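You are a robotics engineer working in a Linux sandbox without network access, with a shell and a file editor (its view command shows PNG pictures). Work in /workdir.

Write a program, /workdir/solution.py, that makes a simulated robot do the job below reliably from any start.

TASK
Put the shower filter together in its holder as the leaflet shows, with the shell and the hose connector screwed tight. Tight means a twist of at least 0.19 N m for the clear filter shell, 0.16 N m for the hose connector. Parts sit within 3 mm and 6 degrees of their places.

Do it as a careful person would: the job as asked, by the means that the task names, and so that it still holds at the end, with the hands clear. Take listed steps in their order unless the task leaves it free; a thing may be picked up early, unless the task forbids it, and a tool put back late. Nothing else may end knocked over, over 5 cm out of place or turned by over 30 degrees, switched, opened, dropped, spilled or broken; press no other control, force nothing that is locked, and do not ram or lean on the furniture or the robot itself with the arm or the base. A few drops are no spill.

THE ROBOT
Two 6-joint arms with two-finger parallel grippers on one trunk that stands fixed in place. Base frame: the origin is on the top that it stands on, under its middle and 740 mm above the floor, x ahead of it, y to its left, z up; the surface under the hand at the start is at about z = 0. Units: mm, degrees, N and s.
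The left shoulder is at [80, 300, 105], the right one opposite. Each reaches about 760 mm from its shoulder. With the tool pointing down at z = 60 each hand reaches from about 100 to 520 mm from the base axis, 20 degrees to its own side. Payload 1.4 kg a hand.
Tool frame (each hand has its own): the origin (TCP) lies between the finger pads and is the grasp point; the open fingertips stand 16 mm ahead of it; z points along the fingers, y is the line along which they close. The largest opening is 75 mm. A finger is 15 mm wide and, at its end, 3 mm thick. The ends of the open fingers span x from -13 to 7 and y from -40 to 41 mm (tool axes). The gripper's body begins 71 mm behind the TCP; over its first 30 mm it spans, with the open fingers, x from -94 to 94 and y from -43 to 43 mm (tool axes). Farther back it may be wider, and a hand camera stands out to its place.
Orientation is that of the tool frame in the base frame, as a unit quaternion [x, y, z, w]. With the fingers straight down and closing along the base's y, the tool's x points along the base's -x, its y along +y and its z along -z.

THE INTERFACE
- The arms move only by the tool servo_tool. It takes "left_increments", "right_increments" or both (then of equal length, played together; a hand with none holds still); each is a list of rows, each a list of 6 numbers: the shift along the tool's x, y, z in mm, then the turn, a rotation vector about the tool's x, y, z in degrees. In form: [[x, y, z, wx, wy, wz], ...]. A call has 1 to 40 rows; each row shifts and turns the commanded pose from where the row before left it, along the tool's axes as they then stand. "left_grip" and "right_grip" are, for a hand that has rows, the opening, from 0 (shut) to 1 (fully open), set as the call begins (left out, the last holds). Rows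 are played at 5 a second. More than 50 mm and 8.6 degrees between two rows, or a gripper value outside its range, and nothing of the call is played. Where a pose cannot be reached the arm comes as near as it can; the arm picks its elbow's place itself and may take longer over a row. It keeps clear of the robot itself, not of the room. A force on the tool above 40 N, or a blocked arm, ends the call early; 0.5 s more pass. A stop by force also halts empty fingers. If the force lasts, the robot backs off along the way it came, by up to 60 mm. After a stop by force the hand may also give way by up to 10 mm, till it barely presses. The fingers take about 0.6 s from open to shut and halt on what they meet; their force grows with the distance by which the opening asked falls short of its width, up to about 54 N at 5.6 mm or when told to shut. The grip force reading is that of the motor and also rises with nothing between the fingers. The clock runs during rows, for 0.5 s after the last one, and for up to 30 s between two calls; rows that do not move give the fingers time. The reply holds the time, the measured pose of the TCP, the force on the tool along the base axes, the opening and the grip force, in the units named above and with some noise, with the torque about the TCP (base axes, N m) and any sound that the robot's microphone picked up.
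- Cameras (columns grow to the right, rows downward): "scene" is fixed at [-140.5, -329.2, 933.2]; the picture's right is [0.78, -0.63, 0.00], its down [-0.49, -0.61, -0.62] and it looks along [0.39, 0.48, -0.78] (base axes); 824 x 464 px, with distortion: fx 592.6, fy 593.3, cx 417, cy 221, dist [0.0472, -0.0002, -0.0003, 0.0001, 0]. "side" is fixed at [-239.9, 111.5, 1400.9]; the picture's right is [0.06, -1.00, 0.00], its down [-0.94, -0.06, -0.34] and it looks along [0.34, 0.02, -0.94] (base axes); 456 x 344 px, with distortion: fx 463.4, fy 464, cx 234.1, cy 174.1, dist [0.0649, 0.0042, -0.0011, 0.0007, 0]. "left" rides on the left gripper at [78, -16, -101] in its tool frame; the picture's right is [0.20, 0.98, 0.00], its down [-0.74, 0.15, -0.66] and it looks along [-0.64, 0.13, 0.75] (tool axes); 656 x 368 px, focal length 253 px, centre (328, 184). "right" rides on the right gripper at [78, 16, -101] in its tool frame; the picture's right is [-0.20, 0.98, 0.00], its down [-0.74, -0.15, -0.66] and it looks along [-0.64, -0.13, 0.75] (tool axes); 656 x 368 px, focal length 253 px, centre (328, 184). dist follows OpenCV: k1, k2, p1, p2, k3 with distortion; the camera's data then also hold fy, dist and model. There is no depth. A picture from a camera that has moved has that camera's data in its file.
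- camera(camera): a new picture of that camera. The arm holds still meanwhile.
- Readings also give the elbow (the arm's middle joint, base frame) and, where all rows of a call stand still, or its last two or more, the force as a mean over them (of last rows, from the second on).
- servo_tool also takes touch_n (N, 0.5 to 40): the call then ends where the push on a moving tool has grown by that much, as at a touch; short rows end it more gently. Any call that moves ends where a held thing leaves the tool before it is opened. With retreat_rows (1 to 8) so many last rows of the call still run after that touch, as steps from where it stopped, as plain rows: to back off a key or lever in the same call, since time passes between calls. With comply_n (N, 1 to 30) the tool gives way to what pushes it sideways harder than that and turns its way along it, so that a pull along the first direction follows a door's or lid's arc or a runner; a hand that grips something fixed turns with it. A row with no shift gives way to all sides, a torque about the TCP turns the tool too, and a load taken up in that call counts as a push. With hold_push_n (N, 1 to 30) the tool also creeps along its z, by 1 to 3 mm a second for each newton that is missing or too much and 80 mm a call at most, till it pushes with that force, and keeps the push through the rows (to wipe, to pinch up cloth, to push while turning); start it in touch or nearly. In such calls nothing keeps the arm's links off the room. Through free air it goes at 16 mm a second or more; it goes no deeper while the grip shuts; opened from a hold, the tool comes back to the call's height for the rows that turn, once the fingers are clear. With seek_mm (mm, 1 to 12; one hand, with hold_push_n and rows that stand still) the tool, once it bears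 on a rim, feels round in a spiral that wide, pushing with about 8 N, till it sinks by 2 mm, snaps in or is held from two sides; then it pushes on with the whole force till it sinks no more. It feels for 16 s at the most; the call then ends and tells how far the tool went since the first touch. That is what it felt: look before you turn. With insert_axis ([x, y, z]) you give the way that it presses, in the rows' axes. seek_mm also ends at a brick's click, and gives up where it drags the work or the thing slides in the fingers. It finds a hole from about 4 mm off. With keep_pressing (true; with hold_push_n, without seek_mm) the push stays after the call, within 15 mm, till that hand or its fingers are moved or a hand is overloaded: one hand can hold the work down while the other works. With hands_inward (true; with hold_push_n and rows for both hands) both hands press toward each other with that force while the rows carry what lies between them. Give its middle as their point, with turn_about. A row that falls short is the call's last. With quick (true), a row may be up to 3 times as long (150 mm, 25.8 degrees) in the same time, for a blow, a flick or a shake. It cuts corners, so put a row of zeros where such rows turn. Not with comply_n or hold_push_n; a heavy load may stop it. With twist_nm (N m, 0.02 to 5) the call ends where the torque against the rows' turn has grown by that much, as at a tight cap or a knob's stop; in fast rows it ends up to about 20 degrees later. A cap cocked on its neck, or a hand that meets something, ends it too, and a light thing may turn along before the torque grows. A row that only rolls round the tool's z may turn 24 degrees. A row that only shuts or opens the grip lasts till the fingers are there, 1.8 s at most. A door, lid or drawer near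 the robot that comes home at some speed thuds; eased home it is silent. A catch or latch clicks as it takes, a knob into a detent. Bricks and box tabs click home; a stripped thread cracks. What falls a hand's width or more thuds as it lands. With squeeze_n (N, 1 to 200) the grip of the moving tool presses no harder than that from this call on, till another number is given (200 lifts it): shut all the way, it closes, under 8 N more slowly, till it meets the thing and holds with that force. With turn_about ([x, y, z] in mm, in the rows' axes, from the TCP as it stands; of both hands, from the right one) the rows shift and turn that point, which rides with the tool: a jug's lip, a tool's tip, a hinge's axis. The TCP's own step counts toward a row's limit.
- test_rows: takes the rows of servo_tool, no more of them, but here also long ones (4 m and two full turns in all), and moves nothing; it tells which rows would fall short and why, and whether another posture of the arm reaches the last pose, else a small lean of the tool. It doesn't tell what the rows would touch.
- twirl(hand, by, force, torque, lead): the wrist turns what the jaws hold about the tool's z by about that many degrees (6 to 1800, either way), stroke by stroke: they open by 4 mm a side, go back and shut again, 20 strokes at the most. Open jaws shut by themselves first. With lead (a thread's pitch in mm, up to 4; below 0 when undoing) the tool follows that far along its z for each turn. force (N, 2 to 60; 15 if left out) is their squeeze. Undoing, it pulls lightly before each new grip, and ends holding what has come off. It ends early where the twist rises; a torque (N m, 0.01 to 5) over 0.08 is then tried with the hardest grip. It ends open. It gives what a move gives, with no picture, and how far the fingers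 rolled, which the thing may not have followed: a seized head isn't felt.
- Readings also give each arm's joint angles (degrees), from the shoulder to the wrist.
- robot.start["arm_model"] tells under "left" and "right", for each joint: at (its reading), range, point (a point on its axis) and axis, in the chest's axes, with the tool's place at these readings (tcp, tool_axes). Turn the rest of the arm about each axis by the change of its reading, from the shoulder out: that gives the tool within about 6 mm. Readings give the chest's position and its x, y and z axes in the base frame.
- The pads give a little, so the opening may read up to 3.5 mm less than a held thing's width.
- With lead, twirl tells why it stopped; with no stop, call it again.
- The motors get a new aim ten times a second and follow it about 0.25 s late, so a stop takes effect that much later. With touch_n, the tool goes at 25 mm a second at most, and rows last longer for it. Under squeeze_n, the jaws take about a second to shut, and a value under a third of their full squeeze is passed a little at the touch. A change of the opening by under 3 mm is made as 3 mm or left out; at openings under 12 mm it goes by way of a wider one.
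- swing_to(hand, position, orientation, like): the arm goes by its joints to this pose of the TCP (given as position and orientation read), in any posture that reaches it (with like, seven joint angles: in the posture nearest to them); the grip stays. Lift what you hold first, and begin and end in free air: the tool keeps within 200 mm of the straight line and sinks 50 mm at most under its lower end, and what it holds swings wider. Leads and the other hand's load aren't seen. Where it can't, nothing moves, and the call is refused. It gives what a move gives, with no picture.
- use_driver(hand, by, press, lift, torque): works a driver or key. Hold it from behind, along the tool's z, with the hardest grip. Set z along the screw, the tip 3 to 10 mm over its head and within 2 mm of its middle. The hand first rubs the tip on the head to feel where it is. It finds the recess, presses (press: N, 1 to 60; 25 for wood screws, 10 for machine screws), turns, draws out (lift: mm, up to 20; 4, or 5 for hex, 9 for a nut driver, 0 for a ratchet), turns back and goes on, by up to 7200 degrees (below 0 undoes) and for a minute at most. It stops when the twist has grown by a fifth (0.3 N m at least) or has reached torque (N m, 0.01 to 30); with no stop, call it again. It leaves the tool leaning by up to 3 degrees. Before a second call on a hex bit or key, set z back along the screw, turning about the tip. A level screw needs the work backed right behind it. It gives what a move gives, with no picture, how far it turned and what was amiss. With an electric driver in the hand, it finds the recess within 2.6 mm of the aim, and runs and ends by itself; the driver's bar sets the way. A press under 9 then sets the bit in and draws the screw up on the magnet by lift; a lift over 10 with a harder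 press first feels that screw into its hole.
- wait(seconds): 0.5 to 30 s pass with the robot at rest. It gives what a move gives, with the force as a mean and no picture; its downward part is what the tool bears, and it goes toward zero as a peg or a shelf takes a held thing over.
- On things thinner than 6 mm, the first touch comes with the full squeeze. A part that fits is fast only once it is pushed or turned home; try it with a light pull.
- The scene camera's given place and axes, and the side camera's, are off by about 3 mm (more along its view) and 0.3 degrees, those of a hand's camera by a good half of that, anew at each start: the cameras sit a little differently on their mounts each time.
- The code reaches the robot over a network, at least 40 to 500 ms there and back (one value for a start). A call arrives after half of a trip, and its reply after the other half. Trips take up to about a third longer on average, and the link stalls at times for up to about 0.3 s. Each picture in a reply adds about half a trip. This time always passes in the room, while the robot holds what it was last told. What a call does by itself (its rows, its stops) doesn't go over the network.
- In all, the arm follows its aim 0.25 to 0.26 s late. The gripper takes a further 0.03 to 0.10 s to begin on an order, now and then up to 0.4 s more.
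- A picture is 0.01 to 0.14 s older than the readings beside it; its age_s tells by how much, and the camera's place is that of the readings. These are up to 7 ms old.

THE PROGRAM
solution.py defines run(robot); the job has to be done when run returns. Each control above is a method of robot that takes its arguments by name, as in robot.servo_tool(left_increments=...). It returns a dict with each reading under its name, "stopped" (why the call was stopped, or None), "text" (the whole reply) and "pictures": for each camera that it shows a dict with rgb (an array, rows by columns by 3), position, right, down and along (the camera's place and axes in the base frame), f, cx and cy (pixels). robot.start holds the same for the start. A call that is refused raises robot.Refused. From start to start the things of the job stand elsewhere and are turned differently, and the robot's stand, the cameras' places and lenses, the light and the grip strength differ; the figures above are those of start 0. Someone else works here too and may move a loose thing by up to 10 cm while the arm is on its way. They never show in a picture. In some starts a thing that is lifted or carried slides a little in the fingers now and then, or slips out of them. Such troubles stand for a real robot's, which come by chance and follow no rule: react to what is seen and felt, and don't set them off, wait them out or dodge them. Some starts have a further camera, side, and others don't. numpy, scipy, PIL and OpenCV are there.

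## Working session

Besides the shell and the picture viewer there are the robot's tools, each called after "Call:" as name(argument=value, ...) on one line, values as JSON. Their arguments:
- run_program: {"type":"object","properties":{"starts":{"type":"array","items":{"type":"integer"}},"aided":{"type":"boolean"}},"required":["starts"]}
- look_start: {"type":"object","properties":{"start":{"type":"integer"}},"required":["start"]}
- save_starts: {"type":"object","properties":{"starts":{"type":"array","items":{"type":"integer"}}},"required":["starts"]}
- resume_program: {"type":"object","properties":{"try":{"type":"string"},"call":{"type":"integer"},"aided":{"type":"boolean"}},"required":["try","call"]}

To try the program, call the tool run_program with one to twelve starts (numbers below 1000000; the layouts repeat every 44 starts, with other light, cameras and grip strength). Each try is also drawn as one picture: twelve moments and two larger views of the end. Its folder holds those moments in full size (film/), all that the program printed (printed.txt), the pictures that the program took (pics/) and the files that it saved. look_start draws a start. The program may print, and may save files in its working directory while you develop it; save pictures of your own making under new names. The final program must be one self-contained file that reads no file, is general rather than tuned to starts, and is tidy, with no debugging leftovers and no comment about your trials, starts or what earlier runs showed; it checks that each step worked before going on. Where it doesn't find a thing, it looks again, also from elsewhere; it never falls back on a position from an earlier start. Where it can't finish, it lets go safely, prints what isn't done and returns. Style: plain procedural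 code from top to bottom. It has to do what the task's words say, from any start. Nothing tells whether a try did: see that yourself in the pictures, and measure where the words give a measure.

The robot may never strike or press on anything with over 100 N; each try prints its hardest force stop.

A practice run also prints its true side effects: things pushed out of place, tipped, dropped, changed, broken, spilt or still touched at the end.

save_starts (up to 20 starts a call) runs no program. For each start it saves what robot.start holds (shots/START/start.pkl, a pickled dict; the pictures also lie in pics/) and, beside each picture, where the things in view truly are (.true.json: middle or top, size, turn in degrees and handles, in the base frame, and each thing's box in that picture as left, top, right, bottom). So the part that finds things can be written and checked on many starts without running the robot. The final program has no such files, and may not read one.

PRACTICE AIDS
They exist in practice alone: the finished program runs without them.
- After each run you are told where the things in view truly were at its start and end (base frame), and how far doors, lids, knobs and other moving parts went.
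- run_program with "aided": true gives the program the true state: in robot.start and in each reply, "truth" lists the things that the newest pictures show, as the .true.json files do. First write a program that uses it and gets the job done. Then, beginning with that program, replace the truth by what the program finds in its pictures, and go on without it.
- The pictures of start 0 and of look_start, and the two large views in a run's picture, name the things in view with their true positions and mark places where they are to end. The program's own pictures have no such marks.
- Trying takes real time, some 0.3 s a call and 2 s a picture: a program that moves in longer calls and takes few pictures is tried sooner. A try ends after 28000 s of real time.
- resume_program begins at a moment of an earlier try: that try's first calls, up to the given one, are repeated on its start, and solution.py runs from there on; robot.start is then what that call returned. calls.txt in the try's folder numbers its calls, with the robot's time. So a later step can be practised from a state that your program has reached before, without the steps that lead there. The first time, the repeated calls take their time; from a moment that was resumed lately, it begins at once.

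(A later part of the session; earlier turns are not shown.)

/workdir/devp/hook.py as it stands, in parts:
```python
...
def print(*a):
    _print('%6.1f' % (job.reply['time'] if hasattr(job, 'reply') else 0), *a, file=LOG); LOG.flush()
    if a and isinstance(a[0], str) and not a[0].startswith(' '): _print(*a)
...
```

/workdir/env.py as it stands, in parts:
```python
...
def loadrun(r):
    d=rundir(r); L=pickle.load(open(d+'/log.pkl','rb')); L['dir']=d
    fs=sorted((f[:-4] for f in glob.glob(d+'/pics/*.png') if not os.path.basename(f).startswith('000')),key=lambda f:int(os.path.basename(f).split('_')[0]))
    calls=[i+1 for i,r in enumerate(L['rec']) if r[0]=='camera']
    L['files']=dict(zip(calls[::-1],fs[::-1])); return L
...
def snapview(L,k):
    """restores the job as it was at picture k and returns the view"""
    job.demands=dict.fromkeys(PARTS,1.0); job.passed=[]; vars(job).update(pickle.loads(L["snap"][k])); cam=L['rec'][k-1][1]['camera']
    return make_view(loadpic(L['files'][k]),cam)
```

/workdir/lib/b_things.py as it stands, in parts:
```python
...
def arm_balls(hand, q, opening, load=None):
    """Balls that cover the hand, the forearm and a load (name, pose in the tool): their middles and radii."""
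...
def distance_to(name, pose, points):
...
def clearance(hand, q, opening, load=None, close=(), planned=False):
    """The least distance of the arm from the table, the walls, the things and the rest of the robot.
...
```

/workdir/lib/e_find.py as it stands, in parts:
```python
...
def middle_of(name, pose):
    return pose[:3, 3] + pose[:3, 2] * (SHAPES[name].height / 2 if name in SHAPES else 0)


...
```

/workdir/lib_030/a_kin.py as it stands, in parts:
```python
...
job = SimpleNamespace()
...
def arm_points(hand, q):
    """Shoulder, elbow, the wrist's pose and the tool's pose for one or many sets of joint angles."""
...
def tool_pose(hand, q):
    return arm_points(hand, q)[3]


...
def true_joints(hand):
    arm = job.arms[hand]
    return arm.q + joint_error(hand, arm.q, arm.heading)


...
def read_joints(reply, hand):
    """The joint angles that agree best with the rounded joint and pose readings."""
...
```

```bash
cd /workdir && sed -n 330,660p lib/f_job.py; cat devp/hook.py devp/wrap.py devp/noside.py
```

```text
                lower(hand, height + HOVER + 3, 25.0)
            pass_gate(hand, height, onto, within)
    if name not in SCREWED:
        lower(hand, part.seat - 5, 12.0)
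    job.things[name] = job.things["holder"] @ rise(part.seat + (part.thread if name in SCREWED else 0))
    job.seated.append(name)
    let_go(hand)


def coloured(view, name, pose):
    """How much a picture has a part's look where its upper half is at this pose."""
    if not hasattr(view, "like"):
        sort_colours(view)
    top = hulls(name)[-1]
    top[:, 2] = np.maximum(top[:, 2], SHAPES[name].height / 2)
    mask = paint(view, np.zeros_like(view.free), [top], pose) * view.free
    return (view.like[name] * mask).sum() / max(mask.sum(), 1)


def seek_on_holder(view, name):
    """The fit of a part anywhere over its seat, and whether the picture bears it out."""
    part = SHAPES[name]
    trials = seat_of(name) @ rise(np.arange(0, part.gates[0][0] - part.seat + 5, 8.0))
    fit = max((locate(view, name, trial, [5, 5, 5, 6, 6, 0.01], 12) for trial in trials), key=lambda fit: fit.support)
    return fit, fit.support > 0.25 and coloured(view, name, fit.pose) > 0.5


def review_stack(view):
    """Checks the open stack from the top down. A part that lies on the holder but not in its place counts as loose."""
    for name in PARTS[len(job.seated)::-1]:
        if name in job.things and not on_holder(job.things[name]):
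            continue
        if name in SCREWED and name in job.seated:
            return
        if name not in SCREWED:
            fit = see_seated(view, name, 4.0)
            print("   review", name, round(fit.support, 2), round(coloured(view, name, fit.pose), 2), fit.pose[2, 3] - SHAPES[name].seat)
            if fit.support > 0.25 and fit.pose[2, 3] < SHAPES[name].seat + 3 and coloured(view, name, fit.pose) > 0.5:
                job.seated = PARTS[:PARTS.index(name) + 1]
                job.things.update({part: seat_of(part) for part in job.seated})
                return
        job.seated = PARTS[:PARTS.index(name)]
        job.things.pop(name, None)
        fit, there = seek_on_holder(view, name)
        if there:
            job.things[name] = fit.pose
            return


def view_stack(hand):
    """A picture of what stands in the holder, with its camera placed by the holder itself."""
    q = viewpoint(hand, job.things["holder"][:3, 3] + 70 * UP, 190)
    if q is None:
        raise Trouble("there is no view of the holder")
    park(other_hand(hand))
    travel(hand, q, FULL_OPENING)
    view = look(hand)
    if sight_holder(view):
        seen = view.pose @ job.arms[hand].sightings[-1][2]
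        view.pose = frame(job.things["holder"][:3, 3] - seen[:3, 3]) @ view.pose
    return view


# ---------------------------------------------------------------- screwing

def swing(hand, axis, grip, first, last, sink=(0.0, 0.0), step=6.0, **options):
    """Turns the tool round an upright axis from one angle to another."""
    count = int(abs(last - first) / step) + 2
    path = joints_for(hand, axis @ rise(-np.linspace(*sink, count)) @ spin(np.linspace(first, last, count)) @ grip)[1:]
    if joint_room(hand, path).min() < -2:
        raise Trouble("the arm does not reach round the holder")
    return follow(hand, path, **options)


def start_thread(hand):
    """Turns the load onto its thread and tries it with a light pull. Returns whether it holds."""
    grip, pose = inv(job.arms[hand].load[1]), load_pose(hand)
    axis, angle = frame(pose[:3, 3]), heading_of(pose)
    swing(hand, axis, grip, angle, angle - 80, (4.0, 5.0), free=False)
    height = load_pose(hand)[2, 3]
    print("   started", load_pose(hand)[:3, 3].round(1), job.reply[hand + "_ft_torque"])
    if dip(hand, height + 11) < height + 4:
        return True
    swing(hand, rise(11.0) @ axis, grip, angle - 80, angle)
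    return False


def plan_strokes(name):
    """The hand, grip, starting angle and span that suit best for screwing a part."""
    plans = []
    for hand in job.hands:
        for tilt in TILTS[:7]:
            poses = job.things["holder"] @ rise(SHAPES[name].seat) @ spin(-AROUND) @ grip_on(name, tilt)
            runs = np.stack([rise(SHAPES[name].thread) @ poses, poses], 1)
            free = awkwardness(hand, runs, open_for(name), ["holder"] + job.seated) < 70
            steps = np.array([np.append(np.roll(free, -i), False).argmin() - 1 for i in range(len(free))])
            span = min(10 * steps.max(), 150)
            plans.append((span - 2 * abs(tilt - 10), hand, tilt, -AROUND[steps.argmax()] - (10 * steps.max() - span) / 2, span))
    _, hand, tilt, start, span = max(plans)
    if span < 30:
        raise Trouble("no hand has room to turn the " + name)
    return hand, grip_on(name, tilt), start, span


def tighten(hand, name, grip, start):
    """Turns a part on in small steps with the hardest grip. Returns whether it came tight."""
    for angle in start - np.arange(0, 40, 2.0):
        swing(hand, job.things[name], grip, angle, angle - 2.0, free=False, rest=2)
        print("   tight", angle - start, job.reply[hand + "_ft_torque"], job.reply[hand + "_finger_force"], round(heading_of(inv(job.things[name]) @ true_tool(hand) @ inv(grip)) - start, 1) % 360 - 360)
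        if job.reply[hand + "_ft_torque"][2] > SHAPES[name].tight:
            return True
    return False


def screw(name):
    """Screws a part down stroke by stroke, till it is tight."""
    part = SHAPES[name]
    hand, grip, start, span = plan_strokes(name)
    park(other_hand(hand))
    goal = joints_for(hand, job.things[name] @ spin(start) @ grip)
    travel(hand, lifted(hand, goal, part.height - part.hold + 18), open_for(name), within=2.0)
    sight_holder(look(hand))
    go(hand, joint_line(hand, [true_joints(hand), goal], 0.4))
    resists, done = False, False
    for _ in range(int(1.8 * 360 * part.thread / part.pitch / span) + 4):
        settle(hand, joints_for(hand, job.things[name] @ spin(start) @ grip), 1.5)
        missed = abs(set_grip(hand, 0, 200 if resists else part.running, rows=6) - part.width + 1) > 4
        if missed:
            break
        if resists:
            done = resists = tighten(hand, name, grip, start)
        else:
            resists = bool(swing(hand, job.things[name], grip, start, start - span, (0.0, 1.0), 5.0, free=False, twist_nm=0.15))
            resists |= job.reply[hand + "_ft_torque"][2] > 0.22
        turned = (start - heading_of(inv(job.things[name]) @ true_tool(hand) @ inv(grip)) + 90) % 360 - 90
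        print("  stroke", round(turned), resists, job.arms[hand].opening, job.reply[hand + "_finger_force"], job.reply[hand + "_ft_torque"], job.things[name][2, 3], (inv(job.things[name]) @ true_tool(hand) @ inv(grip))[:3, 3])
        job.things[name] = job.things["holder"] @ rise(max(job.things[name][2, 3] - part.pitch * turned / 360, part.seat))
        set_grip(hand, open_for(name), rows=4)
        if done:
            break
        swing(hand, job.things[name], grip, start - turned, start, step=8.0)
    set_grip(hand, open_for(name), rows=2)
    withdraw(hand)
    fit = seek_on_holder(view_stack(hand), name)[0]
    lacking = fit.pose[2, 3] - part.seat
    print("   screwed", name, done, round(fit.support, 2), round(lacking, 1))
    if fit.support < 0.18:
        job.seated.remove(name)
        raise Trouble("the %s is no longer on the holder" % name)
    job.things[name] = seat_of(name) @ rise(max(lacking, 0))
    if done and lacking < 4:
        job.tight.append(name)
    elif lacking > part.thread - 2 and not missed:
        job.seated.remove(name)
        raise Trouble("the %s has not taken its thread" % name)
    else:
        raise Trouble("the %s has not come tight" % name)


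# ---------------------------------------------------------------- the job

PATIENCE = 6


def way_out(name, direct):
    """For a part that no hand gets at: a neighbour to move first, or else a grip that wedges the fingertips in."""
    things = job.things
    gaps = {other: norm(middle_of(other, things[other]) - middle_of(name, things[name]))
            for other in PARTS if other in things and other != name and other not in job.seated}
    near = [other for other in sorted(gaps, key=gaps.get) if gaps[other] < 170]
    job.things = {other: pose for other, pose in things.items() if other not in near}
    helps = np.isfinite(plan_grip(name, direct).cost)
    job.things = things
    for other, straight, close in [(other, False, ()) for other in near if helps] + [(name, direct, ["fingertips"])]:
        plan = plan_grip(other, straight, close)
        if np.isfinite(plan.cost):
            return other, plan
    if not on_holder(job.things[name]):
        job.passed.append((name, job.things.pop(name)[:3, 3]))
    raise Trouble("no hand can take the " + name)


def fetch(name, direct=True):
    """Finds a part, takes it and either seats it or puts it where it is easier to take."""
    if name in job.things and not on_holder(job.things[name]):
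        plan = plan_grip(name, direct)
        job.last_seen[name] = job.things[name][:3, 3]
        inspect(name, plan.hand if np.isfinite(plan.cost) else nearer_hand(job.things[name][:3, 3]))
    if name not in job.things:
        find(name)
    plan = plan_grip(name, direct)
    if not np.isfinite(plan.cost):
        name, plan = way_out(name, direct)
    print(" plan", name, plan.hand, plan.tilt, plan.direct, round(plan.cost), "upright" if upright(job.things[name]) else "lying")
    take(name, plan)
    if not plan.direct:
        put_down(plan.hand)
        job.tried[name] = []
        return
    job.tried[name].append((plan.hand, plan.tilt))
    seat(plan.hand)
    if name not in SCREWED:
        review_stack(view_stack(plan.hand))


def crowded_parts():
    """The parts that would be hard to take once the parts before them stand in the holder."""
    loose, crowded = job.things, []
    for number, name in enumerate(PARTS):
        job.things = {other: pose for other, pose in loose.items() if other not in PARTS[:number]}
        job.seated = []
        now = plan_grip(name).cost
        job.seated = PARTS[:number]
        job.things.update({other: loose["holder"] @ rise(SHAPES[other].seat) for other in job.seated})
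        if not plan_grip(name).cost < now + 45:
            crowded.append(name)
    job.things, job.seated = loose, []
    return crowded


def clear_away(hand):
    """Lifts the load off the holder, if it is there, and puts it on the table."""
    if on_holder(load_pose(hand)):
        top = SHAPES[job.arms[hand].load[0]].gates[0][0]
        glide(hand, tool_for(hand, job.things["holder"][:3, 3] + (top + 18) * UP), step=5.0)
    put_down(hand)


def set_down(hand):
    """Lowers the load right where it is, till it rests on something."""
    for _ in range(40):
        height = load_pose(hand)[2, 3]
        if dip(hand, height - 12) > height - 4:
            break


def unload(hand):
    """Frees a hand of its load without dropping it: on a free spot, or else right where it is."""
    arm = job.arms[hand]
    for step in (clear_away, set_down, let_go):
        if arm.load:
            attempt(set_grip, hand, 0, SHAPES[arm.load[0]].squeeze, 8)
        if arm.load and still_holds(hand):
            attempt(step, hand)


def recover():
    """After a step that failed: frees the hands, and looks at what stands in the holder."""
    for hand in SIDE:
        unload(hand)
    review_stack(view_stack(job.hands[0]))


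def attempt(step, *arguments):
    """Runs a step. Returns whether it went through."""
    try:
        step(*arguments)
        return True
    except (Trouble, ValueError, job.robot.Refused) as trouble:
        print("Trouble:", trouble)
        job.troubles.append(str(trouble))
        return False


def make_room():
    """Moves the parts aside that the growing stack would shut in."""
    for _ in range(6):
        for name in PARTS:
            if name not in job.things:
                find(name)
        crowded = crowded_parts()
        if not crowded:
            break
        if not attempt(fetch, crowded[0], False):
            attempt(recover)


def assemble():
    for _ in range(45):
        loose = [name for name in PARTS if name not in job.seated]
        slack = [name for name in SCREWED if name in job.seated and name not in job.tight]
        if not loose and not slack or job.troubles and job.troubles.count(job.troubles[-1]) >= PATIENCE:
            break
        if not (attempt(screw, slack[0]) if slack else attempt(fetch, loose[0])):
            attempt(recover)


def prepare(robot):
    job.robot, job.things, job.last_seen, job.passed, job.seated, job.tight = robot, {}, {}, [], [], []
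    job.cameras = [camera for camera in robot.start["pictures"] if camera not in SIDE]
    job.tried, job.demands, job.troubles = {name: [] for name in PARTS}, dict.fromkeys(PARTS, 1.0), []
    job.unknowns, job.shift, job.arms, job.hands = np.zeros(51), np.eye(4), {}, list(SIDE)
    for hand in SIDE:
        pose, picture = read_pose(robot.start, hand), robot.start["pictures"][hand]
        q = joints_for(hand, pose)
        job.arms[hand] = SimpleNamespace(q=q, aim=q, heading=np.zeros(6), drag=USUAL_DRAG.copy(), astray=False, load=None,
                                         opening=robot.start[hand + "_grip_width"], errors=USUAL_ERRORS.copy(),
                                         mount=inv(pose) @ picture_pose(picture), sightings=[], barred=[])
        job.arms[hand].open_view = make_view(picture, hand)


def run(robot):
    prepare(robot)
    if attempt(survey):
        attempt(make_room)
        assemble()
    for hand in SIDE:
        unload(hand)
        attempt(park, hand)
    undone = ["the %s is not in place" % name for name in PARTS if name not in job.seated]
    undone += ["the %s is not tight" % name for name in SCREWED if name in job.seated and name not in job.tight]
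    print("Not done: " + "; ".join(undone) if undone else "The filter is together and screwed tight.")
import pickle, time, sys, os, traceback
np.set_printoptions(precision=2, suppress=True, linewidth=200)
LOG = open('log.txt', 'w')
_print = print
def print(*a):
    _print('%6.1f' % (job.reply['time'] if hasattr(job, 'reply') else 0), *a, file=LOG); LOG.flush()
    if a and isinstance(a[0], str) and not a[0].startswith(' '): _print(*a)
SNAP = {}; REC = []; FITS = []; NPIC = [0]
class Wrap:
    def __init__(s, r): s.r = r; s.start = r.start; s.Refused = r.Refused
    def __getattr__(s, k):
        def f(**kw):
            out = getattr(s.r, k)(**kw)
            REC.append((k, kw, {a: b for a, b in out.items() if a != 'pictures'}))
            if k == 'camera':
                NPIC[0] = len(REC)
                SNAP[len(REC)] = slim()
                for t in out.get('truth', []): TRUTH[t['name']] = t
            if out.get('stopped') or 'out of reach' in out.get('text', '') or 'ound' in out.get('text', '') or 'hear' in out.get('text', ''): print('  REPLY', len(REC), out.get('stopped'), [l for l in out['text'].split('\n') if not l.startswith(('left_', 'right_', 'chest', 'time'))])
            return out
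        return f
TRUTH = {}
def overlay(view, name, poses, others, size=330):
    uvs = [traced(view, name, p, others)[1] for p in poses]
    al = np.vstack(uvs + [pixels(view, apply(inv(view.pose) @ poses[-1], np.zeros((1, 3)))).clip(0, 300)][:0 if len(uvs[-1]) else 1])
    h, w = view.free.shape
    if not len(al): al = np.array([[0, 0], [w, h]])
    lo = np.maximum(al.min(0) - 12, 0).astype(int); hi = np.minimum(al.max(0) + 12, [w, h]).astype(int)
    sc = size / max(hi - lo)
    im = cv2.resize(np.ascontiguousarray(view.rgb[lo[1]:hi[1], lo[0]:hi[0], ::-1]), None, fx=sc, fy=sc, interpolation=cv2.INTER_CUBIC)
    for k, uv in enumerate(uvs):
        for p in (uv - lo + .5) * sc - .5: cv2.circle(im, (int(round(p[0])), int(round(p[1]))), 1, (0, 0, 255) if k == len(uvs) - 1 else (0, 255, 0), -1)
    return im
_locate = locate
def locate(view, name, expected, spread, reach, trials=None, others=None):
    fit = _locate(view, name, expected, spread, reach, trials, others)
    oth = dict(in_view() if others is None else others)
    FITS.append(dict(pic=NPIC[0], name=name, camera=view.camera, vpose=view.pose, free=np.packbits(view.free), expected=expected, spread=spread, reach=reach, trials=trials, others=oth, pose=fit.pose, support=fit.support, caller=sys._getframe(1).f_code.co_name))
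    print('  fit', len(FITS) - 1, 'pic', NPIC[0], view.camera, FITS[-1]['caller'], name, 'sup %.2f' % fit.support, fit.points, nudge_of(inv(expected) @ fit.pose).round(1), 'at', fit.pose[:3, 3].round(1))
    return fit
def dump():
    pickle.dump(dict(rec=REC, fits=FITS), open('log.pkl', 'wb'))
NAMES = {'filter strainer': 'strainer', 'carbon core': 'core', 'pleated sleeve': 'sleeve', 'clear filter shell': 'shell', 'hose connector': 'connector'}
def truepose(t):
    if t['name'] == 'leaflet': return frame([*t['centre'][:2], 0], turn(2, t['yaw'] + 90))
    if t['tilt'] < 5: return frame([*t['centre'][:2], 0])
    R = turn(2, t['yaw'] + 180) @ turn(1, 90)
    return frame(np.array(t['centre']) - R[:, 2] * SHAPES[NAMES[t['name']]].height / 2, R)

def slim():
    d = {a: b for a, b in vars(job).items() if a not in ('robot', 'reply')}
    d['arms'] = {h: SimpleNamespace(**{k: (SimpleNamespace(lens=v.lens, free=v.free) if k == 'open_view' else v) for k, v in vars(a).items()}) for h, a in job.arms.items()}
    return pickle.dumps(d)
_run = run
_detect = detect
def detect(name, views):
    p, sc = _detect(name, views)
    print('  detect', name, 'pic', NPIC[0], [v.camera for v in views], '%.2f' % sc, None if p is None else (middle_of(name, p).round(), p[:3, 2].round(1)), [(t['centre'], t['tilt']) for n, t in TRUTH.items() if NAMES.get(n, n) == name])
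    return p, sc
def _traced(f):
    def g(*a, **k):
        print('  >>', f.__name__, [x for x in a if isinstance(x, (str, bool))], 'call', len(REC))
        return f(*a, **k)
    return g
for _n in 'take put_down seat screw recover find inspect review_stack learn_arm let_go'.split(): globals()[_n] = _traced(globals()[_n])
def run(robot):
    w = Wrap(robot)
    try: _run(w)
    except Exception: print(traceback.format_exc()[-1200:])
    print('  errors', {h: a.errors[0].round(1) for h, a in job.arms.items()}, job.things.get('holder', np.eye(4))[:3, 3], job.shift[:3, 3])
    pickle.dump(dict(snap=SNAP, rec=REC, fits=FITS, start={k: v for k, v in robot.start.items() if k != 'pictures'}), open('log.pkl', 'wb'))
PATIENCE = 4
def save_state():
    os.makedirs('state', exist_ok=True)
    open('state/%d.pkl' % (len(REC) + BASE), 'wb').write(slim())
BASE = 0
def _saving(f):
    def g(*a, **k):
        save_state(); print('  STATE', len(REC) + BASE, a)
        return f(*a, **k)
    return g
_assemble = assemble
_recover = recover
def recover():
    _recover()
    if len(job.troubles) > 12: job.troubles += ['x'] * PATIENCE
fetch = _saving(fetch); screw = _saving(screw); seat = _saving(seat)
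def resume(robot, rundir, call, then):
    global BASE
    BASE = call
    vars(job).update(pickle.load(open('/workdir/runs/%s/state/%d.pkl' % (rundir, call), 'rb')))
    job.robot = Wrap(robot); job.reply = dict(robot.start); job.reply.setdefault('time', 0)
    try: then()
    except Exception: print(traceback.format_exc()[-1200:])
    pickle.dump(dict(snap=SNAP, rec=REC, fits=FITS), open('log.pkl', 'wb'))
_prepare = prepare
def prepare(robot):
    _prepare(robot)
    job.cameras = ['scene']
```

```bash
cd /workdir && cat lg.sh sm.sh && cat devp/drop.py && ./lg.sh 033_start5 1020 1210 | cut -c1-220 | head -120
```

```text
#!/bin/bash
# lg.sh RUN from to [all]: log lines between robot times
awk -v a=$2 -v b=$3 '$1+0>=a && $1+0<=b' runs/$1/log.txt | ( [ -n "$4" ] && cat || grep -v "^ *[0-9.]*   fit \|  guess \|STATE" ) | cut -c1-190
#!/bin/bash
# sm.sh RUNPREFIX: one line per try
for d in runs/$1*; do echo "${d#runs/} dips $(grep -c '   dip' $d/log.txt) offs $(grep -c '   off' $d/log.txt) started $(grep -c '   started' $d/log.txt) strokes $(grep -c '  stroke' $d/log.txt) finds $(grep -c '>> find' $d/log.txt) takes $(grep -c '>> take' $d/log.txt) sounds $(grep -c heard $d/log.txt) settle $(grep '   settle' $d/log.txt | awk '{print $3}' | sort -n | tail -2 | tr '\n' ' ') Fmax $(python3 - <<P
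import pickle,numpy as np
R=pickle.load(open('$d/log.pkl','rb'))['rec']
f=[(np.linalg.norm(o[h+'_contact_force']),i+1) for i,(k,kw,o) in enumerate(R) for h in ('left','right') if h+'_contact_force' in o]
print(' '.join('%.0f@%d'%x for x in sorted(f)[-3:]))
P
)"; done
LIST = ['core', 'sleeve', 'shell', 'strainer', 'core', 'sleeve', 'shell', 'strainer', 'strainer', 'core', 'sleeve', 'shell']
RNG = np.random.default_rng(int(time.time()))
DROPS = [0]
def seat(hand):
    arm = job.arms[hand]; name = arm.load[0]
    t = [t for n, t in TRUTH.items() if NAMES.get(n) == name]
    print('  READY', name, middle_of(name, load_pose(hand)).round(), round(float(np.degrees(np.arccos(load_pose(hand)[2, 2])))), t and (t[0]['centre'], t[0]['tilt']))
    DROPS[0] += 1
    for _ in range(300):
        h = job.things['holder'][:3, 3]; s = RNG.uniform(0, 0.8)
        place = load_pose(hand)[:3, 3] * (1 - s) + h * s + RNG.normal(0, 40, 3); place[2] = RNG.uniform(50, 170)
        pose = frame(place, turn(2, RNG.uniform(0, 360)) @ turn(1, RNG.uniform(10, 75 if name == 'strainer' else 35)) @ turn(2, RNG.uniform(0, 360))) @ inv(arm.load[1])
        q = joints_for(hand, pose)
        if joint_room(hand, q) > 8 and pose[2, 2] < -0.6 and clearance(hand, q, 75, arm.load) > 25 and min(distance_to(o, p, place * [1, 1, 0]) for o, p in job.things.items()) > 45 and 170 < place[0] < 480 and abs(place[1]) < 420:
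            break
    travel(hand, q)
    job.last_seen[name] = place; arm.load = None
    set_grip(hand, 75, rows=6)
    job.tried[name] = []
    raise Trouble('dropped on purpose')
def exp(robot):
    prepare(robot); survey()
    for k, name in enumerate(LIST):
        for n in range(8):
            before = DROPS[0]
            if not attempt(fetch, name):
                for hand in SIDE: unload(hand)
            if DROPS[0] > before: break
        print('ROUND', k, name, 'fetches', n + 1, DROPS[0] > before)
_run = exp
1025.7    settle 2.6
1027.8    see_part core 0.73 0.59
1030.0    settle 1.2
1032.7    see_part core 0.79 0.52
1034.8    settle 2.5
1043.3   >> put_down ['left'] call 419
1061.0   REPLY 424 stopped in row 9 (left hand): the force on the tool passed its limit at 44 N (the readings are from after the stop); the commanded pose is now the measured one ["left join
1063.4 Trouble: stopped in row 9 (left hand): the force on the tool passed its limit at 44 N (the readings are from after the stop); the commanded pose is now the measured one
1065.8   >> put_down ['left'] call 425
1075.1   REPLY 430 stopped in row 8 (left hand): the force on the tool passed its limit at 46 N (the readings are from after the stop); the commanded pose is now the measured one ["left join
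1077.4 Trouble: stopped in row 8 (left hand): the force on the tool passed its limit at 46 N (the readings are from after the stop); the commanded pose is now the measured one
1082.3    dip [155.8 -29.9  80.7] 69.67323823922762 [4.55, 0.17, 12.14]
1084.7   >> let_go ['left'] call 433
1084.7   REPLY 434 None ["left joints allow a turn about the tool's z of: [200.0, -40.0]", 'heard: thud', 'stops so far: 2, the hardest at 46 N']
1089.6   >> inspect ['core', 'right'] call 436
1108.4    see_part connector 0.47 0.6
1108.4   detect core pic 440 ['right'] 0.79 (array([108., -20.,  13.]), array([-1. ,  0.2,  0. ])) [([104.0, -25.0, 13.0], 90)]
1113.6    see_part connector -0.0 0.0
1113.6   detect core pic 442 ['right'] 0.79 (array([108., -19.,  13.]), array([-1. ,  0.2,  0. ])) [([104.0, -25.0, 13.0], 90)]
1113.6  plan core right 60 False 51 lying
1113.6   >> take ['core'] call 442
1122.4    settle 16.8
1124.0 Trouble: something holds the right hand up
1124.0   >> inspect ['core', 'right'] call 445
1128.1    see_part connector -0.0 0.0
1128.1   detect core pic 447 ['right'] 0.88 (array([109., -20.,  13.]), array([-1. ,  0.2,  0. ])) [([104.0, -25.0, 13.0], 90)]
1128.1  plan core right 60 False 49 lying
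1128.1   >> take ['core'] call 447
1135.2    settle 13.9
1152.6    see_part core 0.81 0.53
1156.7    settle 11.2
1176.5    see_part core 0.74 0.61
1178.6    settle 7.3
1199.8   >> put_down ['right'] call 482
1199.8   REPLY 483 stopped in row 1 (right hand): the held thing left the tool; the commanded pose is now the measured one ["right joints allow a turn about the tool's z of: [50.0, -190.0]",
1201.4 Trouble: stopped in row 1 (right hand): the held thing left the tool; the commanded pose is now the measured one
1203.8   >> find ['core'] call 484
```

```bash
cd /workdir && cat env.py && cat pv.py && cat tt.py
```

```text
from dev import *
import glob,sys,os
for f in sorted(glob.glob('/workdir/'+os.environ.get('LIB','lib')+'/[a-z]_*.py')): exec(compile(open(f).read(),f,'exec'))
_h=open('/workdir/devp/hook.py').read()
exec(_h[_h.index('def overlay'):_h.index('_locate = locate')]); exec(_h[_h.index('NAMES = '):])
def rundir(r): return glob.glob(f'/workdir/runs/{r}*')[0] if not os.path.isdir(str(r)) else r
def loadrun(r):
    d=rundir(r); L=pickle.load(open(d+'/log.pkl','rb')); L['dir']=d
    fs=sorted((f[:-4] for f in glob.glob(d+'/pics/*.png') if not os.path.basename(f).startswith('000')),key=lambda f:int(os.path.basename(f).split('_')[0]))
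    calls=[i+1 for i,r in enumerate(L['rec']) if r[0]=='camera']
    L['files']=dict(zip(calls[::-1],fs[::-1])); return L
def fitview(L,F):
    p=loadpic(L['files'][F['pic']])
    v=make_view(p,'x'); v.camera=F['camera']; v.pose=F['vpose']; v.free=np.unpackbits(F['free'])[:v.free.size].reshape(v.free.shape)
    return v
job.shift=np.eye(4)
def snapview(L,k):
    """restores the job as it was at picture k and returns the view"""
    job.demands=dict.fromkeys(PARTS,1.0); job.passed=[]; vars(job).update(pickle.loads(L["snap"][k])); cam=L['rec'][k-1][1]['camera']
    return make_view(loadpic(L['files'][k]),cam)
from env import *
ims=[];lab=[]
for a in sys.argv[1:]:
    r,ks=a.split(':'); L=loadrun('runs/'+r)
    for k in ks.split(','):
        im=cv2.imread(L['files'][int(k)]+'.png'); ims.append(cv2.resize(im,(656,368))); lab.append(f'{r} {k}')
mont(ims,'v/a.png',2,labels=lab)
import pickle,sys
L=pickle.load(open('runs/%s/log.pkl'%sys.argv[1],'rb'))
last={}
for i,(k,kw,out) in enumerate(L['rec']):
    for t in out.get('truth',[]):
        if sys.argv[2] in t['name']:
            v=(tuple(t['centre']),t['tilt'])
            if v!=last.get(t['name']): print(i+1,out.get('time'),t['name'],v,t['yaw']); last[t['name']]=v
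```

```bash
cd /workdir && cat > z1.py <<'E'
from env import *
L=loadrun('runs/033_start5')
vars(job).update(pickle.loads(L['snap'][422])) if 422 in L['snap'] else None
print(sorted(k for k in L['snap'] if 410<k<450))
for i in range(417,450):
    k,kw,o=L['rec'][i]
    if k=='camera': print(i+1,'camera',kw); continue
    h='left' if i<436 else 'right'
    print(i+1,k,len(kw.get(h+'_increments',[])),o['time'],o[h+'_position'],read_joints(o,h).round(0),o[h+'_contact_force'],o[h+'_grip_width'],o['stopped'])
print({n:middle_of(n,p).round() for n,p in job.things.items()})
E
python3 z1.py; ./lg.sh 033_start5 1000 1090 all | cut -c1-200 | head -60
```

```text
[413, 419, 422, 428, 440, 442, 447]
418 servo_tool 6 1043.3 [142.0, -47.5, 46.1] [-70.  11.  22. -52. -24. -44.] [0.5, 0.5, -0.8] 24.8 None
419 camera {'camera': 'left'}
420 servo_tool 40 1052.9 [178.7, 13.2, 219.4] [-39.   2.   9. -15. -46.  63.] [-0.2, -0.9, 0.3] 24.8 None
421 servo_tool 16 1056.9 [168.6, 5.5, 126.5] [-38.  22.  23. -18. -64.  65.] [5.1, 5.2, 22.4] 24.4 None
422 camera {'camera': 'left'}
423 servo_tool 14 1061.0 [170.2, 4.4, 123.9] [-37.  23.  24. -19. -65.  65.] [8.0, 6.9, 32.1] 24.4 None
424 servo_tool 10 1063.4 [202.0, -10.2, 133.7] [-35.  32.  19.  -6. -76.  67.] [2.4, -1.2, 3.9] 24.4 stopped in row 9 (left hand): the force on the tool passed its limit at 44 N (the readings are from after the stop); the commanded pose is now the measured one
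425 servo_tool 8 1065.8 [201.8, -10.6, 134.8] [-35.  32.  19.  -6. -76.  68.] [4.1, 2.1, 5.9] 24.4 None
426 swing_to 0 1067.0 [202.3, -10.4, 135.0] [-35.  32.  19.  -5. -76.  67.] [0.0, -0.7, -0.2] 24.4 None
427 servo_tool 13 1070.4 [157.7, 1.6, 130.1] [-39.  22.  26. -19. -67.  66.] [3.6, 2.1, 20.2] 24.4 None
428 camera {'camera': 'left'}
429 servo_tool 16 1075.1 [161.9, 1.4, 128.8] [-39.  23.  26. -19. -69.  66.] [1.2, 3.4, 34.4] 24.4 None
430 servo_tool 10 1077.4 [198.6, -16.8, 134.6] [-37.  33.  21.  -6. -82.  67.] [2.2, -1.6, 1.8] 24.4 stopped in row 8 (left hand): the force on the tool passed its limit at 46 N (the readings are from after the stop); the commanded pose is now the measured one
431 servo_tool 8 1079.7 [197.6, -16.9, 136.2] [-37.  33.  22.  -6. -81.  69.] [3.3, 1.4, 6.4] 24.4 None
432 servo_tool 9 1082.3 [204.2, -21.9, 133.1] [-37.  34.  21.  -6. -83.  71.] [3.7, 0.8, 12.0] 24.4 None
433 servo_tool 8 1084.7 [206.2, -23.9, 133.1] [-37.  34.  21.  -7. -84.  73.] [4.6, 0.3, 6.9] 24.4 None
434 servo_tool 5 1086.4 [207.1, -26.4, 135.3] [-37.  34.  21.  -7. -85.  75.] [3.6, 0.0, 7.3] 42.3 None
435 swing_to 0 1087.4 [209.8, -28.0, 134.1] [-37.  35.  20.  -5. -85.  73.] [0.9, -1.0, -0.3] 42.4 None
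436 servo_tool 7 1089.6 [202.4, -26.0, 171.2] [-38.  27.  20.  -8. -85.  75.] [0.6, 0.5, -0.9] 42.4 None
437 servo_tool 0 1098.8 [222.0, -465.5, 318.2] [-44. -22.  -8. -12.  -2.   0.] [0.2, 0.2, 0.4] 74.8 None
438 servo_tool 0 1100.8 [222.0, -465.5, 318.2] [-44. -22.  -8. -12.  -2.   0.] [-0.3, 0.3, 0.8] 74.8 None
439 servo_tool 34 1108.4 [135.7, -44.1, 166.8] [ 86. -16.  21. -24.  -5.  73.] [-0.3, 0.0, 0.8] 74.8 None
440 camera {'camera': 'right'}
441 servo_tool 16 1113.6 [106.2, -23.0, 65.2] [ 77.  16.  11. -21.  14.  35.] [-0.9, -1.5, -0.7] 74.8 None
442 camera {'camera': 'right'}
443 servo_tool 24 1120.9 [138.5, -40.8, 58.8] [ 51.  20.  18. -20.  24. -56.] [0.0, 0.1, 0.0] 43.9 None
444 servo_tool 4 1122.4 [134.6, -42.4, 65.5] [ 52.  19.  18. -18.  24. -57.] [0.3, 0.2, -0.7] 43.9 None
445 servo_tool 4 1124.0 [135.7, -44.4, 83.2] [ 51.  13.  19. -19.  24. -57.] [0.5, 2.1, 0.6] 43.9 None
446 servo_tool 14 1128.1 [119.9, -46.8, 73.8] [ 67. -12.  39. -45.   5. -45.] [1.8, 1.4, 0.9] 74.8 None
447 camera {'camera': 'right'}
448 servo_tool 15 1133.7 [135.1, -37.2, 64.2] [ 52.  20.  17. -19.  25. -56.] [0.5, 0.6, 1.2] 43.9 None
449 servo_tool 4 1135.2 [132.1, -37.5, 68.0] [ 52.  20.  17. -17.  25. -57.] [0.2, -0.8, -0.3] 43.9 None
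450 servo_tool 7 1137.4 [136.3, -34.5, 69.7] [ 52.  17.  18. -20.  25. -57.] [-0.9, 0.1, 0.8] 43.9 None
{'leaflet': array([608., 140.,   0.]), 'holder': array([312., 239.,  30.]), 'connector': array([301., 136.,  22.])}
1001.7   detect core pic 403 ['scene', 'side'] 1.49 (array([142., -74.,  13.]), array([0.5, 0.9, 0. ])) [([132.0, -73.0, 13.0], 90)]
1001.7   >> inspect ['core', 'right'] call 403
1009.0   fit 311 pic 405 right fit_on_table connector sup 0.36 143 [ 1.2  6.6  0.4 -0.  -0.  -0. ] at [299.6 134.7   4.8]
1009.0   fit 312 pic 405 right fit_on_table connector sup 0.37 143 [-2.5  3.5 -0.4 -0.  -0.  -0. ] at [300.7 136.3   4.1]
1009.0    see_part connector 0.29 0.37
1009.0   detect core pic 405 ['right'] 0.85 (array([137., -68.,  13.]), array([0.5, 0.9, 0. ])) [([132.0, -73.0, 13.0], 90)]
1009.0   fit 313 pic 405 right fit_on_table core sup 0.44 89 [-0.6 -0.5  0.4 -0.9  0.  -0. ] at [ 116.9 -101.1   13.4]
1009.0   fit 314 pic 405 right fit_leaning core sup 0.61 80 [-5.2 -0.7 -2.9 -0.4  1.9  0. ] at [ 116.1 -104.    18.6]
1009.0    guess [1.47 0.44] [135. -68.  13.] [ 0.5  0.9 -0. ]
1009.0   fit 315 pic 405 right fit_on_table core sup 0.12 107 [-0.3 -0.8  0.7  0.1  0.2 -0. ] at [124.1 -90.6   0.7]
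1009.0   fit 316 pic 405 right fit_leaning core sup 0.24 89 [ -9.5 -11.2   0.7 -17.3  18.5  -0. ] at [ 114.6 -101.8    1.4]
1009.0    guess [0.69 0.21] [126. -91.  35.] [0.3 0.3 0.9]
1009.0   fit 317 pic 405 right fit_on_table core sup 0.44 89 [-0.6  0.6 -0.9 -0.9  0.   0. ] at [ 116.9 -101.1   13.4]
1009.0   fit 318 pic 405 right fit_leaning core sup 0.61 80 [-5.2 -0.7 -2.9 -0.4  1.9  0. ] at [ 116.1 -104.    18.6]
1009.0    guess [1.47 0.44] [135. -68.  13.] [ 0.5  0.9 -0. ]
1009.0   fit 319 pic 405 right fit_on_table core sup 0.43 100 [-3.1 -1.5  3.3 -1.2 -0.1 -0. ] at [152.4 -37.8  15.9]
1009.0   fit 320 pic 405 right fit_leaning core sup 0.52 97 [-0.4  0.   0.8 -0.1 -2.  -0. ] at [152.  -38.4  16.2]
1009.0    guess [1.36 0.43] [134. -71.  16.] [-0.5 -0.9  0. ]
1009.0  plan core left -60 False 65 lying
1009.0   >> take ['core'] call 405
1025.7    settle 2.6
1027.8   fit 321 pic 410 left fit_on_table core sup 0.59 109 [ 3.6 -1.4  3.4 -0.4 -0.1  0. ] at [ 116.7 -105.9   17. ]
1027.8   fit 322 pic 410 left fit_on_table core sup 0.59 109 [ 3.6  2.2 -4.1 -0.4 -0.1 -0. ] at [ 116.8 -105.8   17.1]
1027.8    see_part core 0.73 0.59
1030.0    settle 1.2
1032.7   fit 323 pic 413 left fit_on_table core sup 0.39 107 [ 1.3 -0.7 -3.8  0.2 -0.3  0. ] at [ 118.4 -104.    18.4]
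1032.7   fit 324 pic 413 left fit_on_table core sup 0.52 107 [ 1.3  0.5 -0.   0.2 -0.2  0. ] at [ 117.2 -106.1   18.3]
1032.7    see_part core 0.79 0.52
1034.8    settle 2.5
1043.3   fit 325 pic 419 left see_load core sup 0.48 61 [-0.4 -1.   0.4 -0.  -1.   0. ] at [ 116.2 -107.4   35.7]
1043.3   fit 326 pic 419 left see_load core sup 0.48 61 [-0.4 -1.   0.5 -0.  -0.9  0. ] at [ 116.3 -107.3   35.7]
1043.3   >> put_down ['left'] call 419
1056.9   fit 327 pic 422 left see_load core sup 0.61 62 [-0.3 -0.1  0.5  0.   0.2 -0. ] at [149.7  -5.1  59.5]
1056.9   fit 328 pic 422 left see_load core sup 0.60 61 [-0.3 -0.1  0.7  0.   0.2  0. ] at [149.8  -5.1  59.7]
1061.0   REPLY 424 stopped in row 9 (left hand): the force on the tool passed its limit at 44 N (the readings are from after the stop); the commanded pose is now the measured one ["left join
1063.4 Trouble: stopped in row 9 (left hand): the force on the tool passed its limit at 44 N (the readings are from after the stop); the commanded pose is now the measured one
1065.8   >> put_down ['left'] call 425
1070.4   fit 329 pic 428 left see_load core sup 0.62 62 [ 0.  -0.   0.2 -0.   0.1 -0. ] at [136.3  -9.   64.7]
1070.4   fit 330 pic 428 left see_load core sup 0.62 62 [ 0.1 -0.   0.2 -0.   0.1  0. ] at [136.3  -9.   64.7]
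1075.1   REPLY 430 stopped in row 8 (left hand): the force on the tool passed its limit at 46 N (the readings are from after the stop); the commanded pose is now the measured one ["left join
1077.4 Trouble: stopped in row 8 (left hand): the force on the tool passed its limit at 46 N (the readings are from after the stop); the commanded pose is now the measured one
1082.3    dip [155.8 -29.9  80.7] 69.67323823922762 [4.55, 0.17, 12.14]
1084.7   >> let_go ['left'] call 433
1084.7   REPLY 434 None ["left joints allow a turn about the tool's z of: [200.0, -40.0]", 'heard: thud', 'stops so far: 2, the hardest at 46 N']
1089.6   STATE 436 ('core',)
1089.6   >> inspect ['core', 'right'] call 436
```

```bash
cd /workdir && cat > z1.py <<'E'
from env import *
L=loadrun('runs/033_start5')
for k in (422,428):
    v=snapview(L,k)
    q=true_joints('left'); arm=job.arms['left']
    m,r=arm_balls('left',q,arm.opening,arm.load)
    print(q, tool_pose('left',q).round(2), clearance('left',q,arm.opening,arm.load))
    o=np.argsort(m[:,2]-r)[:5]; print(o,m[o].round(),r[o])
    for n,p in job.things.items():
        d=distance_to(n,p,m)-r; print(n,d.min(),d.argmin(),m[d.argmin()].round(), len(r))
    print(arm_points('left',q)[2][:3,3], arm_points('left',q)[1])
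    print(L['rec'][k-2][2]['text'])
print([ (t['name'],t['centre']) for t in L['rec'][421][2].get('truth',[])])
E
python3 z1.py; python3 pv.py 033_start5:419,422,428,442
```

```text
[-39.    22.    24.17 -21.85 -61.57  64.41] [[ -0.32  -0.63  -0.71 162.65]
 [ -0.29   0.78  -0.56   4.38]
 [  0.9    0.03  -0.43 114.65]
 [  0.     0.     0.     1.  ]] 56.84059318741211
[70 49 67 52 64] [[163.  -5.  58.]
 [161.   4.  58.]
 [159. -13.  58.]
 [153.   8.  58.]
 [151. -16.  59.]] [1. 1. 1. 1. 1.]
leaflet 178.1317183598271 73 [335.  77. 123.] 81
holder 91.2990460526144 31 [223. 104.  80.] 81
connector 62.493439363656194 73 [335.  77. 123.] 81
[317.89  91.16 214.59] [152.4  225.18 349.78]
time: 1056.9
left_position: [168.6, 5.5, 126.5]
left_orientation: [-0.316, 0.772, -0.166, -0.527]
left_contact_force: [5.1, 5.2, 22.4]
left_mean force: [5.47, 4.03, 21.9]
left_ft_torque: [2.0, -1.59, -0.3]
left_grip_width: 24.4
left_finger_force: 21.6
left_joint angles: [37.7, 22.2, 0.0, 113.5, 71.7, 26.0, 64.9]
left_elbow: [154.9, 227.0, 349.9]
right_position: [222.1, -465.3, 318.0]
right_orientation: [0.355, 0.863, -0.15, 0.328]
right_contact_force: [0.0, 0.8, -0.7]
right_mean force: [-0.06, 0.06, -0.66]
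right_ft_torque: [-0.01, 0.03, -0.01]
right_grip_width: 74.8
right_finger_force: 0.0
right_joint angles: [-44.3, -21.9, 0.0, 81.6, 78.1, 91.7, -0.3]
right_elbow: [3.9, -245.1, 350.0]
left joints allow a turn about the tool's z of: [190.0, -50.0]
chest position: [-0.1, 0.1, 105.0]
chest axes: [[1.0, 0.0, 0.0002], [0.0, 1.0, 0.0001], [-0.0002, -0.0001, 1.0]]
[-40.44  21.55  26.27 -22.99 -64.9   65.54] [[ -0.27  -0.63  -0.72 152.18]
 [ -0.27   0.77  -0.57   1.25]
 [  0.92   0.04  -0.38 118.68]
 [  0.     0.     0.     1.  ]] 56.613249535224256
[24 10 28 49 70] [[232.  40.  71.]
 [203.  76.  73.]
 [258.  42.  75.]
 [147.  -1.  63.]
 [150.  -9.  63.]] [14. 14. 14.  1.  1.]
leaflet 185.5164031948582 73 [324.  75. 118.] 81
holder 98.47815769385058 31 [210. 100.  78.] 81
connector 56.613249535224256 73 [324.  75. 118.] 81
[308.07  88.58 209.28] [149.03 224.13 350.55]
time: 1070.4
left_position: [157.7, 1.6, 130.1]
left_orientation: [-0.315, 0.756, -0.168, -0.548]
left_contact_force: [3.6, 2.1, 20.2]
left_mean force: [2.39, 1.57, 20.08]
left_ft_torque: [1.58, -1.09, 0.11]
left_grip_width: 24.4
left_finger_force: 21.4
left_joint angles: [39.3, 21.6, 0.0, 115.6, 70.6, 22.7, 65.8]
left_elbow: [150.8, 226.0, 349.9]
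right_position: [222.1, -465.4, 318.2]
right_orientation: [0.354, 0.863, -0.15, 0.328]
right_contact_force: [0.6, -0.8, 0.0]
right_mean force: [0.01, 0.23, 0.19]
right_ft_torque: [-0.01, 0.0, 0.02]
right_grip_width: 74.8
right_finger_force: 0.0
right_joint angles: [-44.3, -21.9, 0.0, 81.5, 78.1, 91.8, -0.3]
right_elbow: [3.9, -245.1, 350.0]
left joints allow a turn about the tool's z of: [190.0, -50.0]
chest position: [-0.1, 0.1, 105.0]
chest axes: [[1.0, 0.0, 0.0001], [0.0, 1.0, 0.0], [-0.0001, 0.0, 1.0]]
stops so far: 1, the hardest at 44 N
[('filter strainer', [431.0, 123.0, 14.0]), ('carbon core', [148.0, -4.0, 99.0]), ('pleated sleeve', [322.0, -61.0, 38.0]), ('clear filter shell', [221.0, 83.0, 29.0]), ('hose connector', [302.0, 135.0, 18.0])]
```

View /workdir/v/a.png

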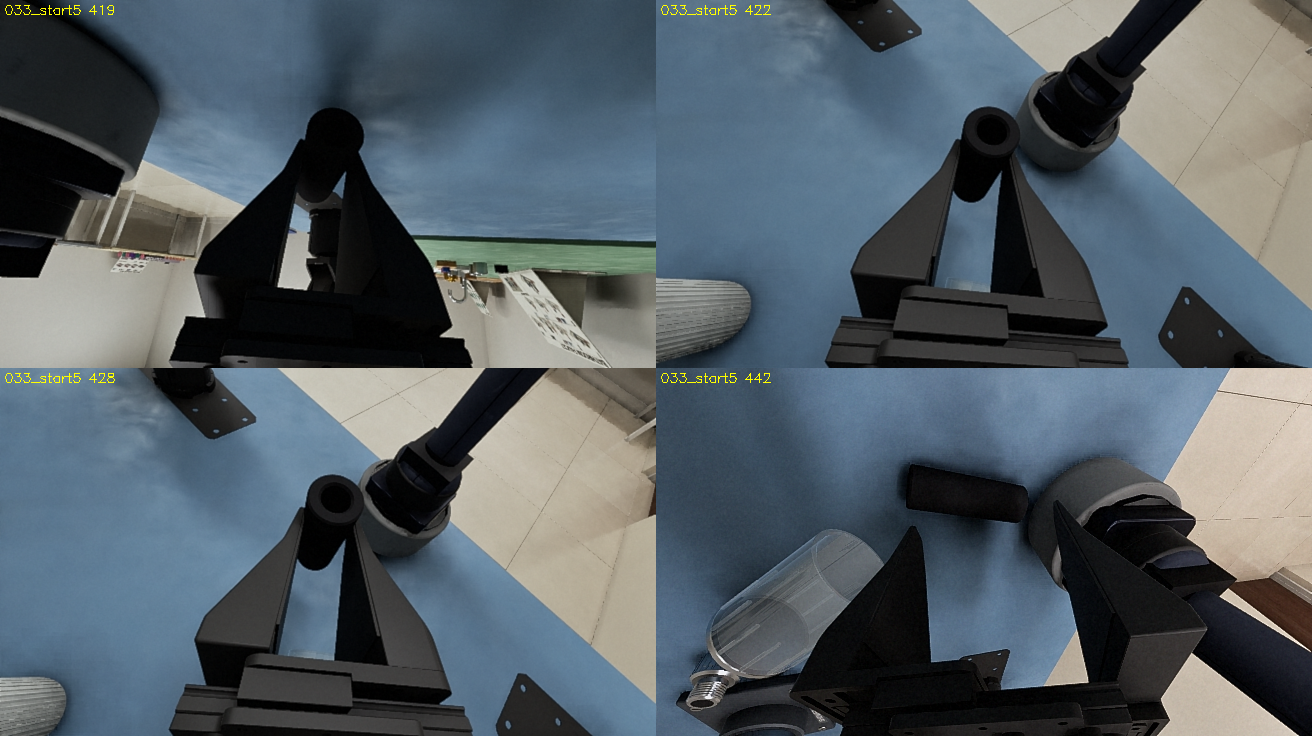

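```bash
cd /workdir && ./lg.sh 033_start30 0 5000 | grep -n "Trouble\|ROUND\| plan \|settle [0-9][0-9]\|READY" | cut -c1-170 | head -90
```

```text
51: 161.6  plan core left 15 True 0 upright
58: 185.2   READY core [144.  52.  57.] 1 ([140.0, 51.0, 57.0], 0)
59: 193.9 Trouble: dropped on purpose
60: 193.9 ROUND 0 core fetches 1 True
65: 197.9  plan sleeve left 25 True 7 upright
72: 233.5   READY sleeve [ 215. -191.   61.] 1 ([211.0, -191.0, 58.0], 0)
73: 241.0 Trouble: dropped on purpose
74: 241.0 ROUND 1 sleeve fetches 1 True
79: 246.3  plan shell left 70 False 88 lying
93: 290.4  plan shell left 45 False 44 lying
107: 331.1  plan shell left 20 True 5 upright
114: 343.9   READY shell [342. 352.  67.] 1 ([342.0, 346.0, 69.0], 0)
116: 351.8 Trouble: dropped on purpose
117: 351.8 ROUND 2 shell fetches 3 True
121: 363.2  plan strainer right 15 True 39 upright
128: 408.9   READY strainer [397. -71.  25.] 2 ([394.0, -77.0, 29.0], 1)
129: 419.8 Trouble: dropped on purpose
130: 419.8 ROUND 3 strainer fetches 1 True
136: 436.7  plan core left 15 True 1 upright
143: 476.1   READY core [292. -43.  57.] 1 ([288.0, -45.0, 57.0], 1)
145: 484.1 Trouble: dropped on purpose
146: 484.1 ROUND 4 core fetches 1 True
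152: 497.4  plan sleeve left -40 False 47 lying
165: 569.8  plan sleeve left 20 True 4 upright
172: 592.2   READY sleeve [284. 356.  58.] 2 ([287.0, 352.0, 58.0], 180)
174: 601.0 Trouble: dropped on purpose
175: 601.0 ROUND 5 sleeve fetches 2 True
181: 612.3  plan shell left 105 False 196 lying
194: 656.4  plan shell left 45 False 41 lying
200: 671.8    settle 16.5
201: 673.2 Trouble: something holds the left hand up
205: 677.7  plan shell left 45 False 41 lying
211: 692.3    settle 17.8
212: 693.9 Trouble: something holds the left hand up
216: 698.4  plan shell left 45 False 41 lying
231: 750.7  plan shell left -40 False 47 lying
244: 798.0  plan shell left 20 True 4 upright
251: 811.8   READY shell [296. 349.  67.] 1 ([295.0, 344.0, 69.0], 1)
252: 818.9 Trouble: dropped on purpose
253: 818.9 ROUND 6 shell fetches 6 True
259: 829.5  plan strainer right -90 False 215 lying
267: 875.4 Trouble: the fingers missed the strainer
271: 889.9  plan strainer left 105 False 205 lying
277: 920.1    settle 23.6
279: 922.8 Trouble: something holds the left hand up
283: 926.3  plan strainer left -90 False 214 lying
290: 973.9 Trouble: the fingers missed the strainer
294: 979.0  plan strainer left 105 False 241 lying
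307:1028.0  plan strainer left 0 True 33 upright
314:1061.6   READY strainer [349. 351.  28.] 0 ([349.0, 346.0, 30.0], 1)
315:1073.7 Trouble: dropped on purpose
316:1073.7 ROUND 7 strainer fetches 5 True
322:1086.2  plan strainer left 105 False 206 lying
335:1130.3  plan strainer left 0 True 33 upright
342:1147.2   READY strainer [352. 351.  31.] 1 ([352.0, 344.0, 34.0], 0)
343:1153.0 Trouble: dropped on purpose
344:1153.0 ROUND 8 strainer fetches 2 True
350:1164.6  plan core right -60 False 111 lying
363:1236.7  plan core right 20 True 4 upright
370:1252.8   READY core [ 294. -200.   52.] 1 ([289.0, -204.0, 55.0], 1)
371:1264.5 Trouble: dropped on purpose
372:1264.5 ROUND 9 core fetches 2 True
378:1276.9  plan sleeve left -40 False 46 lying
391:1318.4  plan sleeve left 20 True 3 upright
398:1334.7   READY sleeve [294. 349.  57.] 2 ([296.0, 345.0, 57.0], 0)
399:1341.9 Trouble: dropped on purpose
400:1341.9 ROUND 10 sleeve fetches 2 True
410:1385.9  plan shell left 90 False 191 lying
423:1426.4  plan shell left 50 False 41 lying
436:1472.7  plan shell left 20 True 3 upright
443:1492.9   READY shell [350. 351.  70.] 5 ([350.0, 345.0, 73.0], 5)
445:1503.7 Trouble: dropped on purpose
446:1503.7 ROUND 11 shell fetches 3 True
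```

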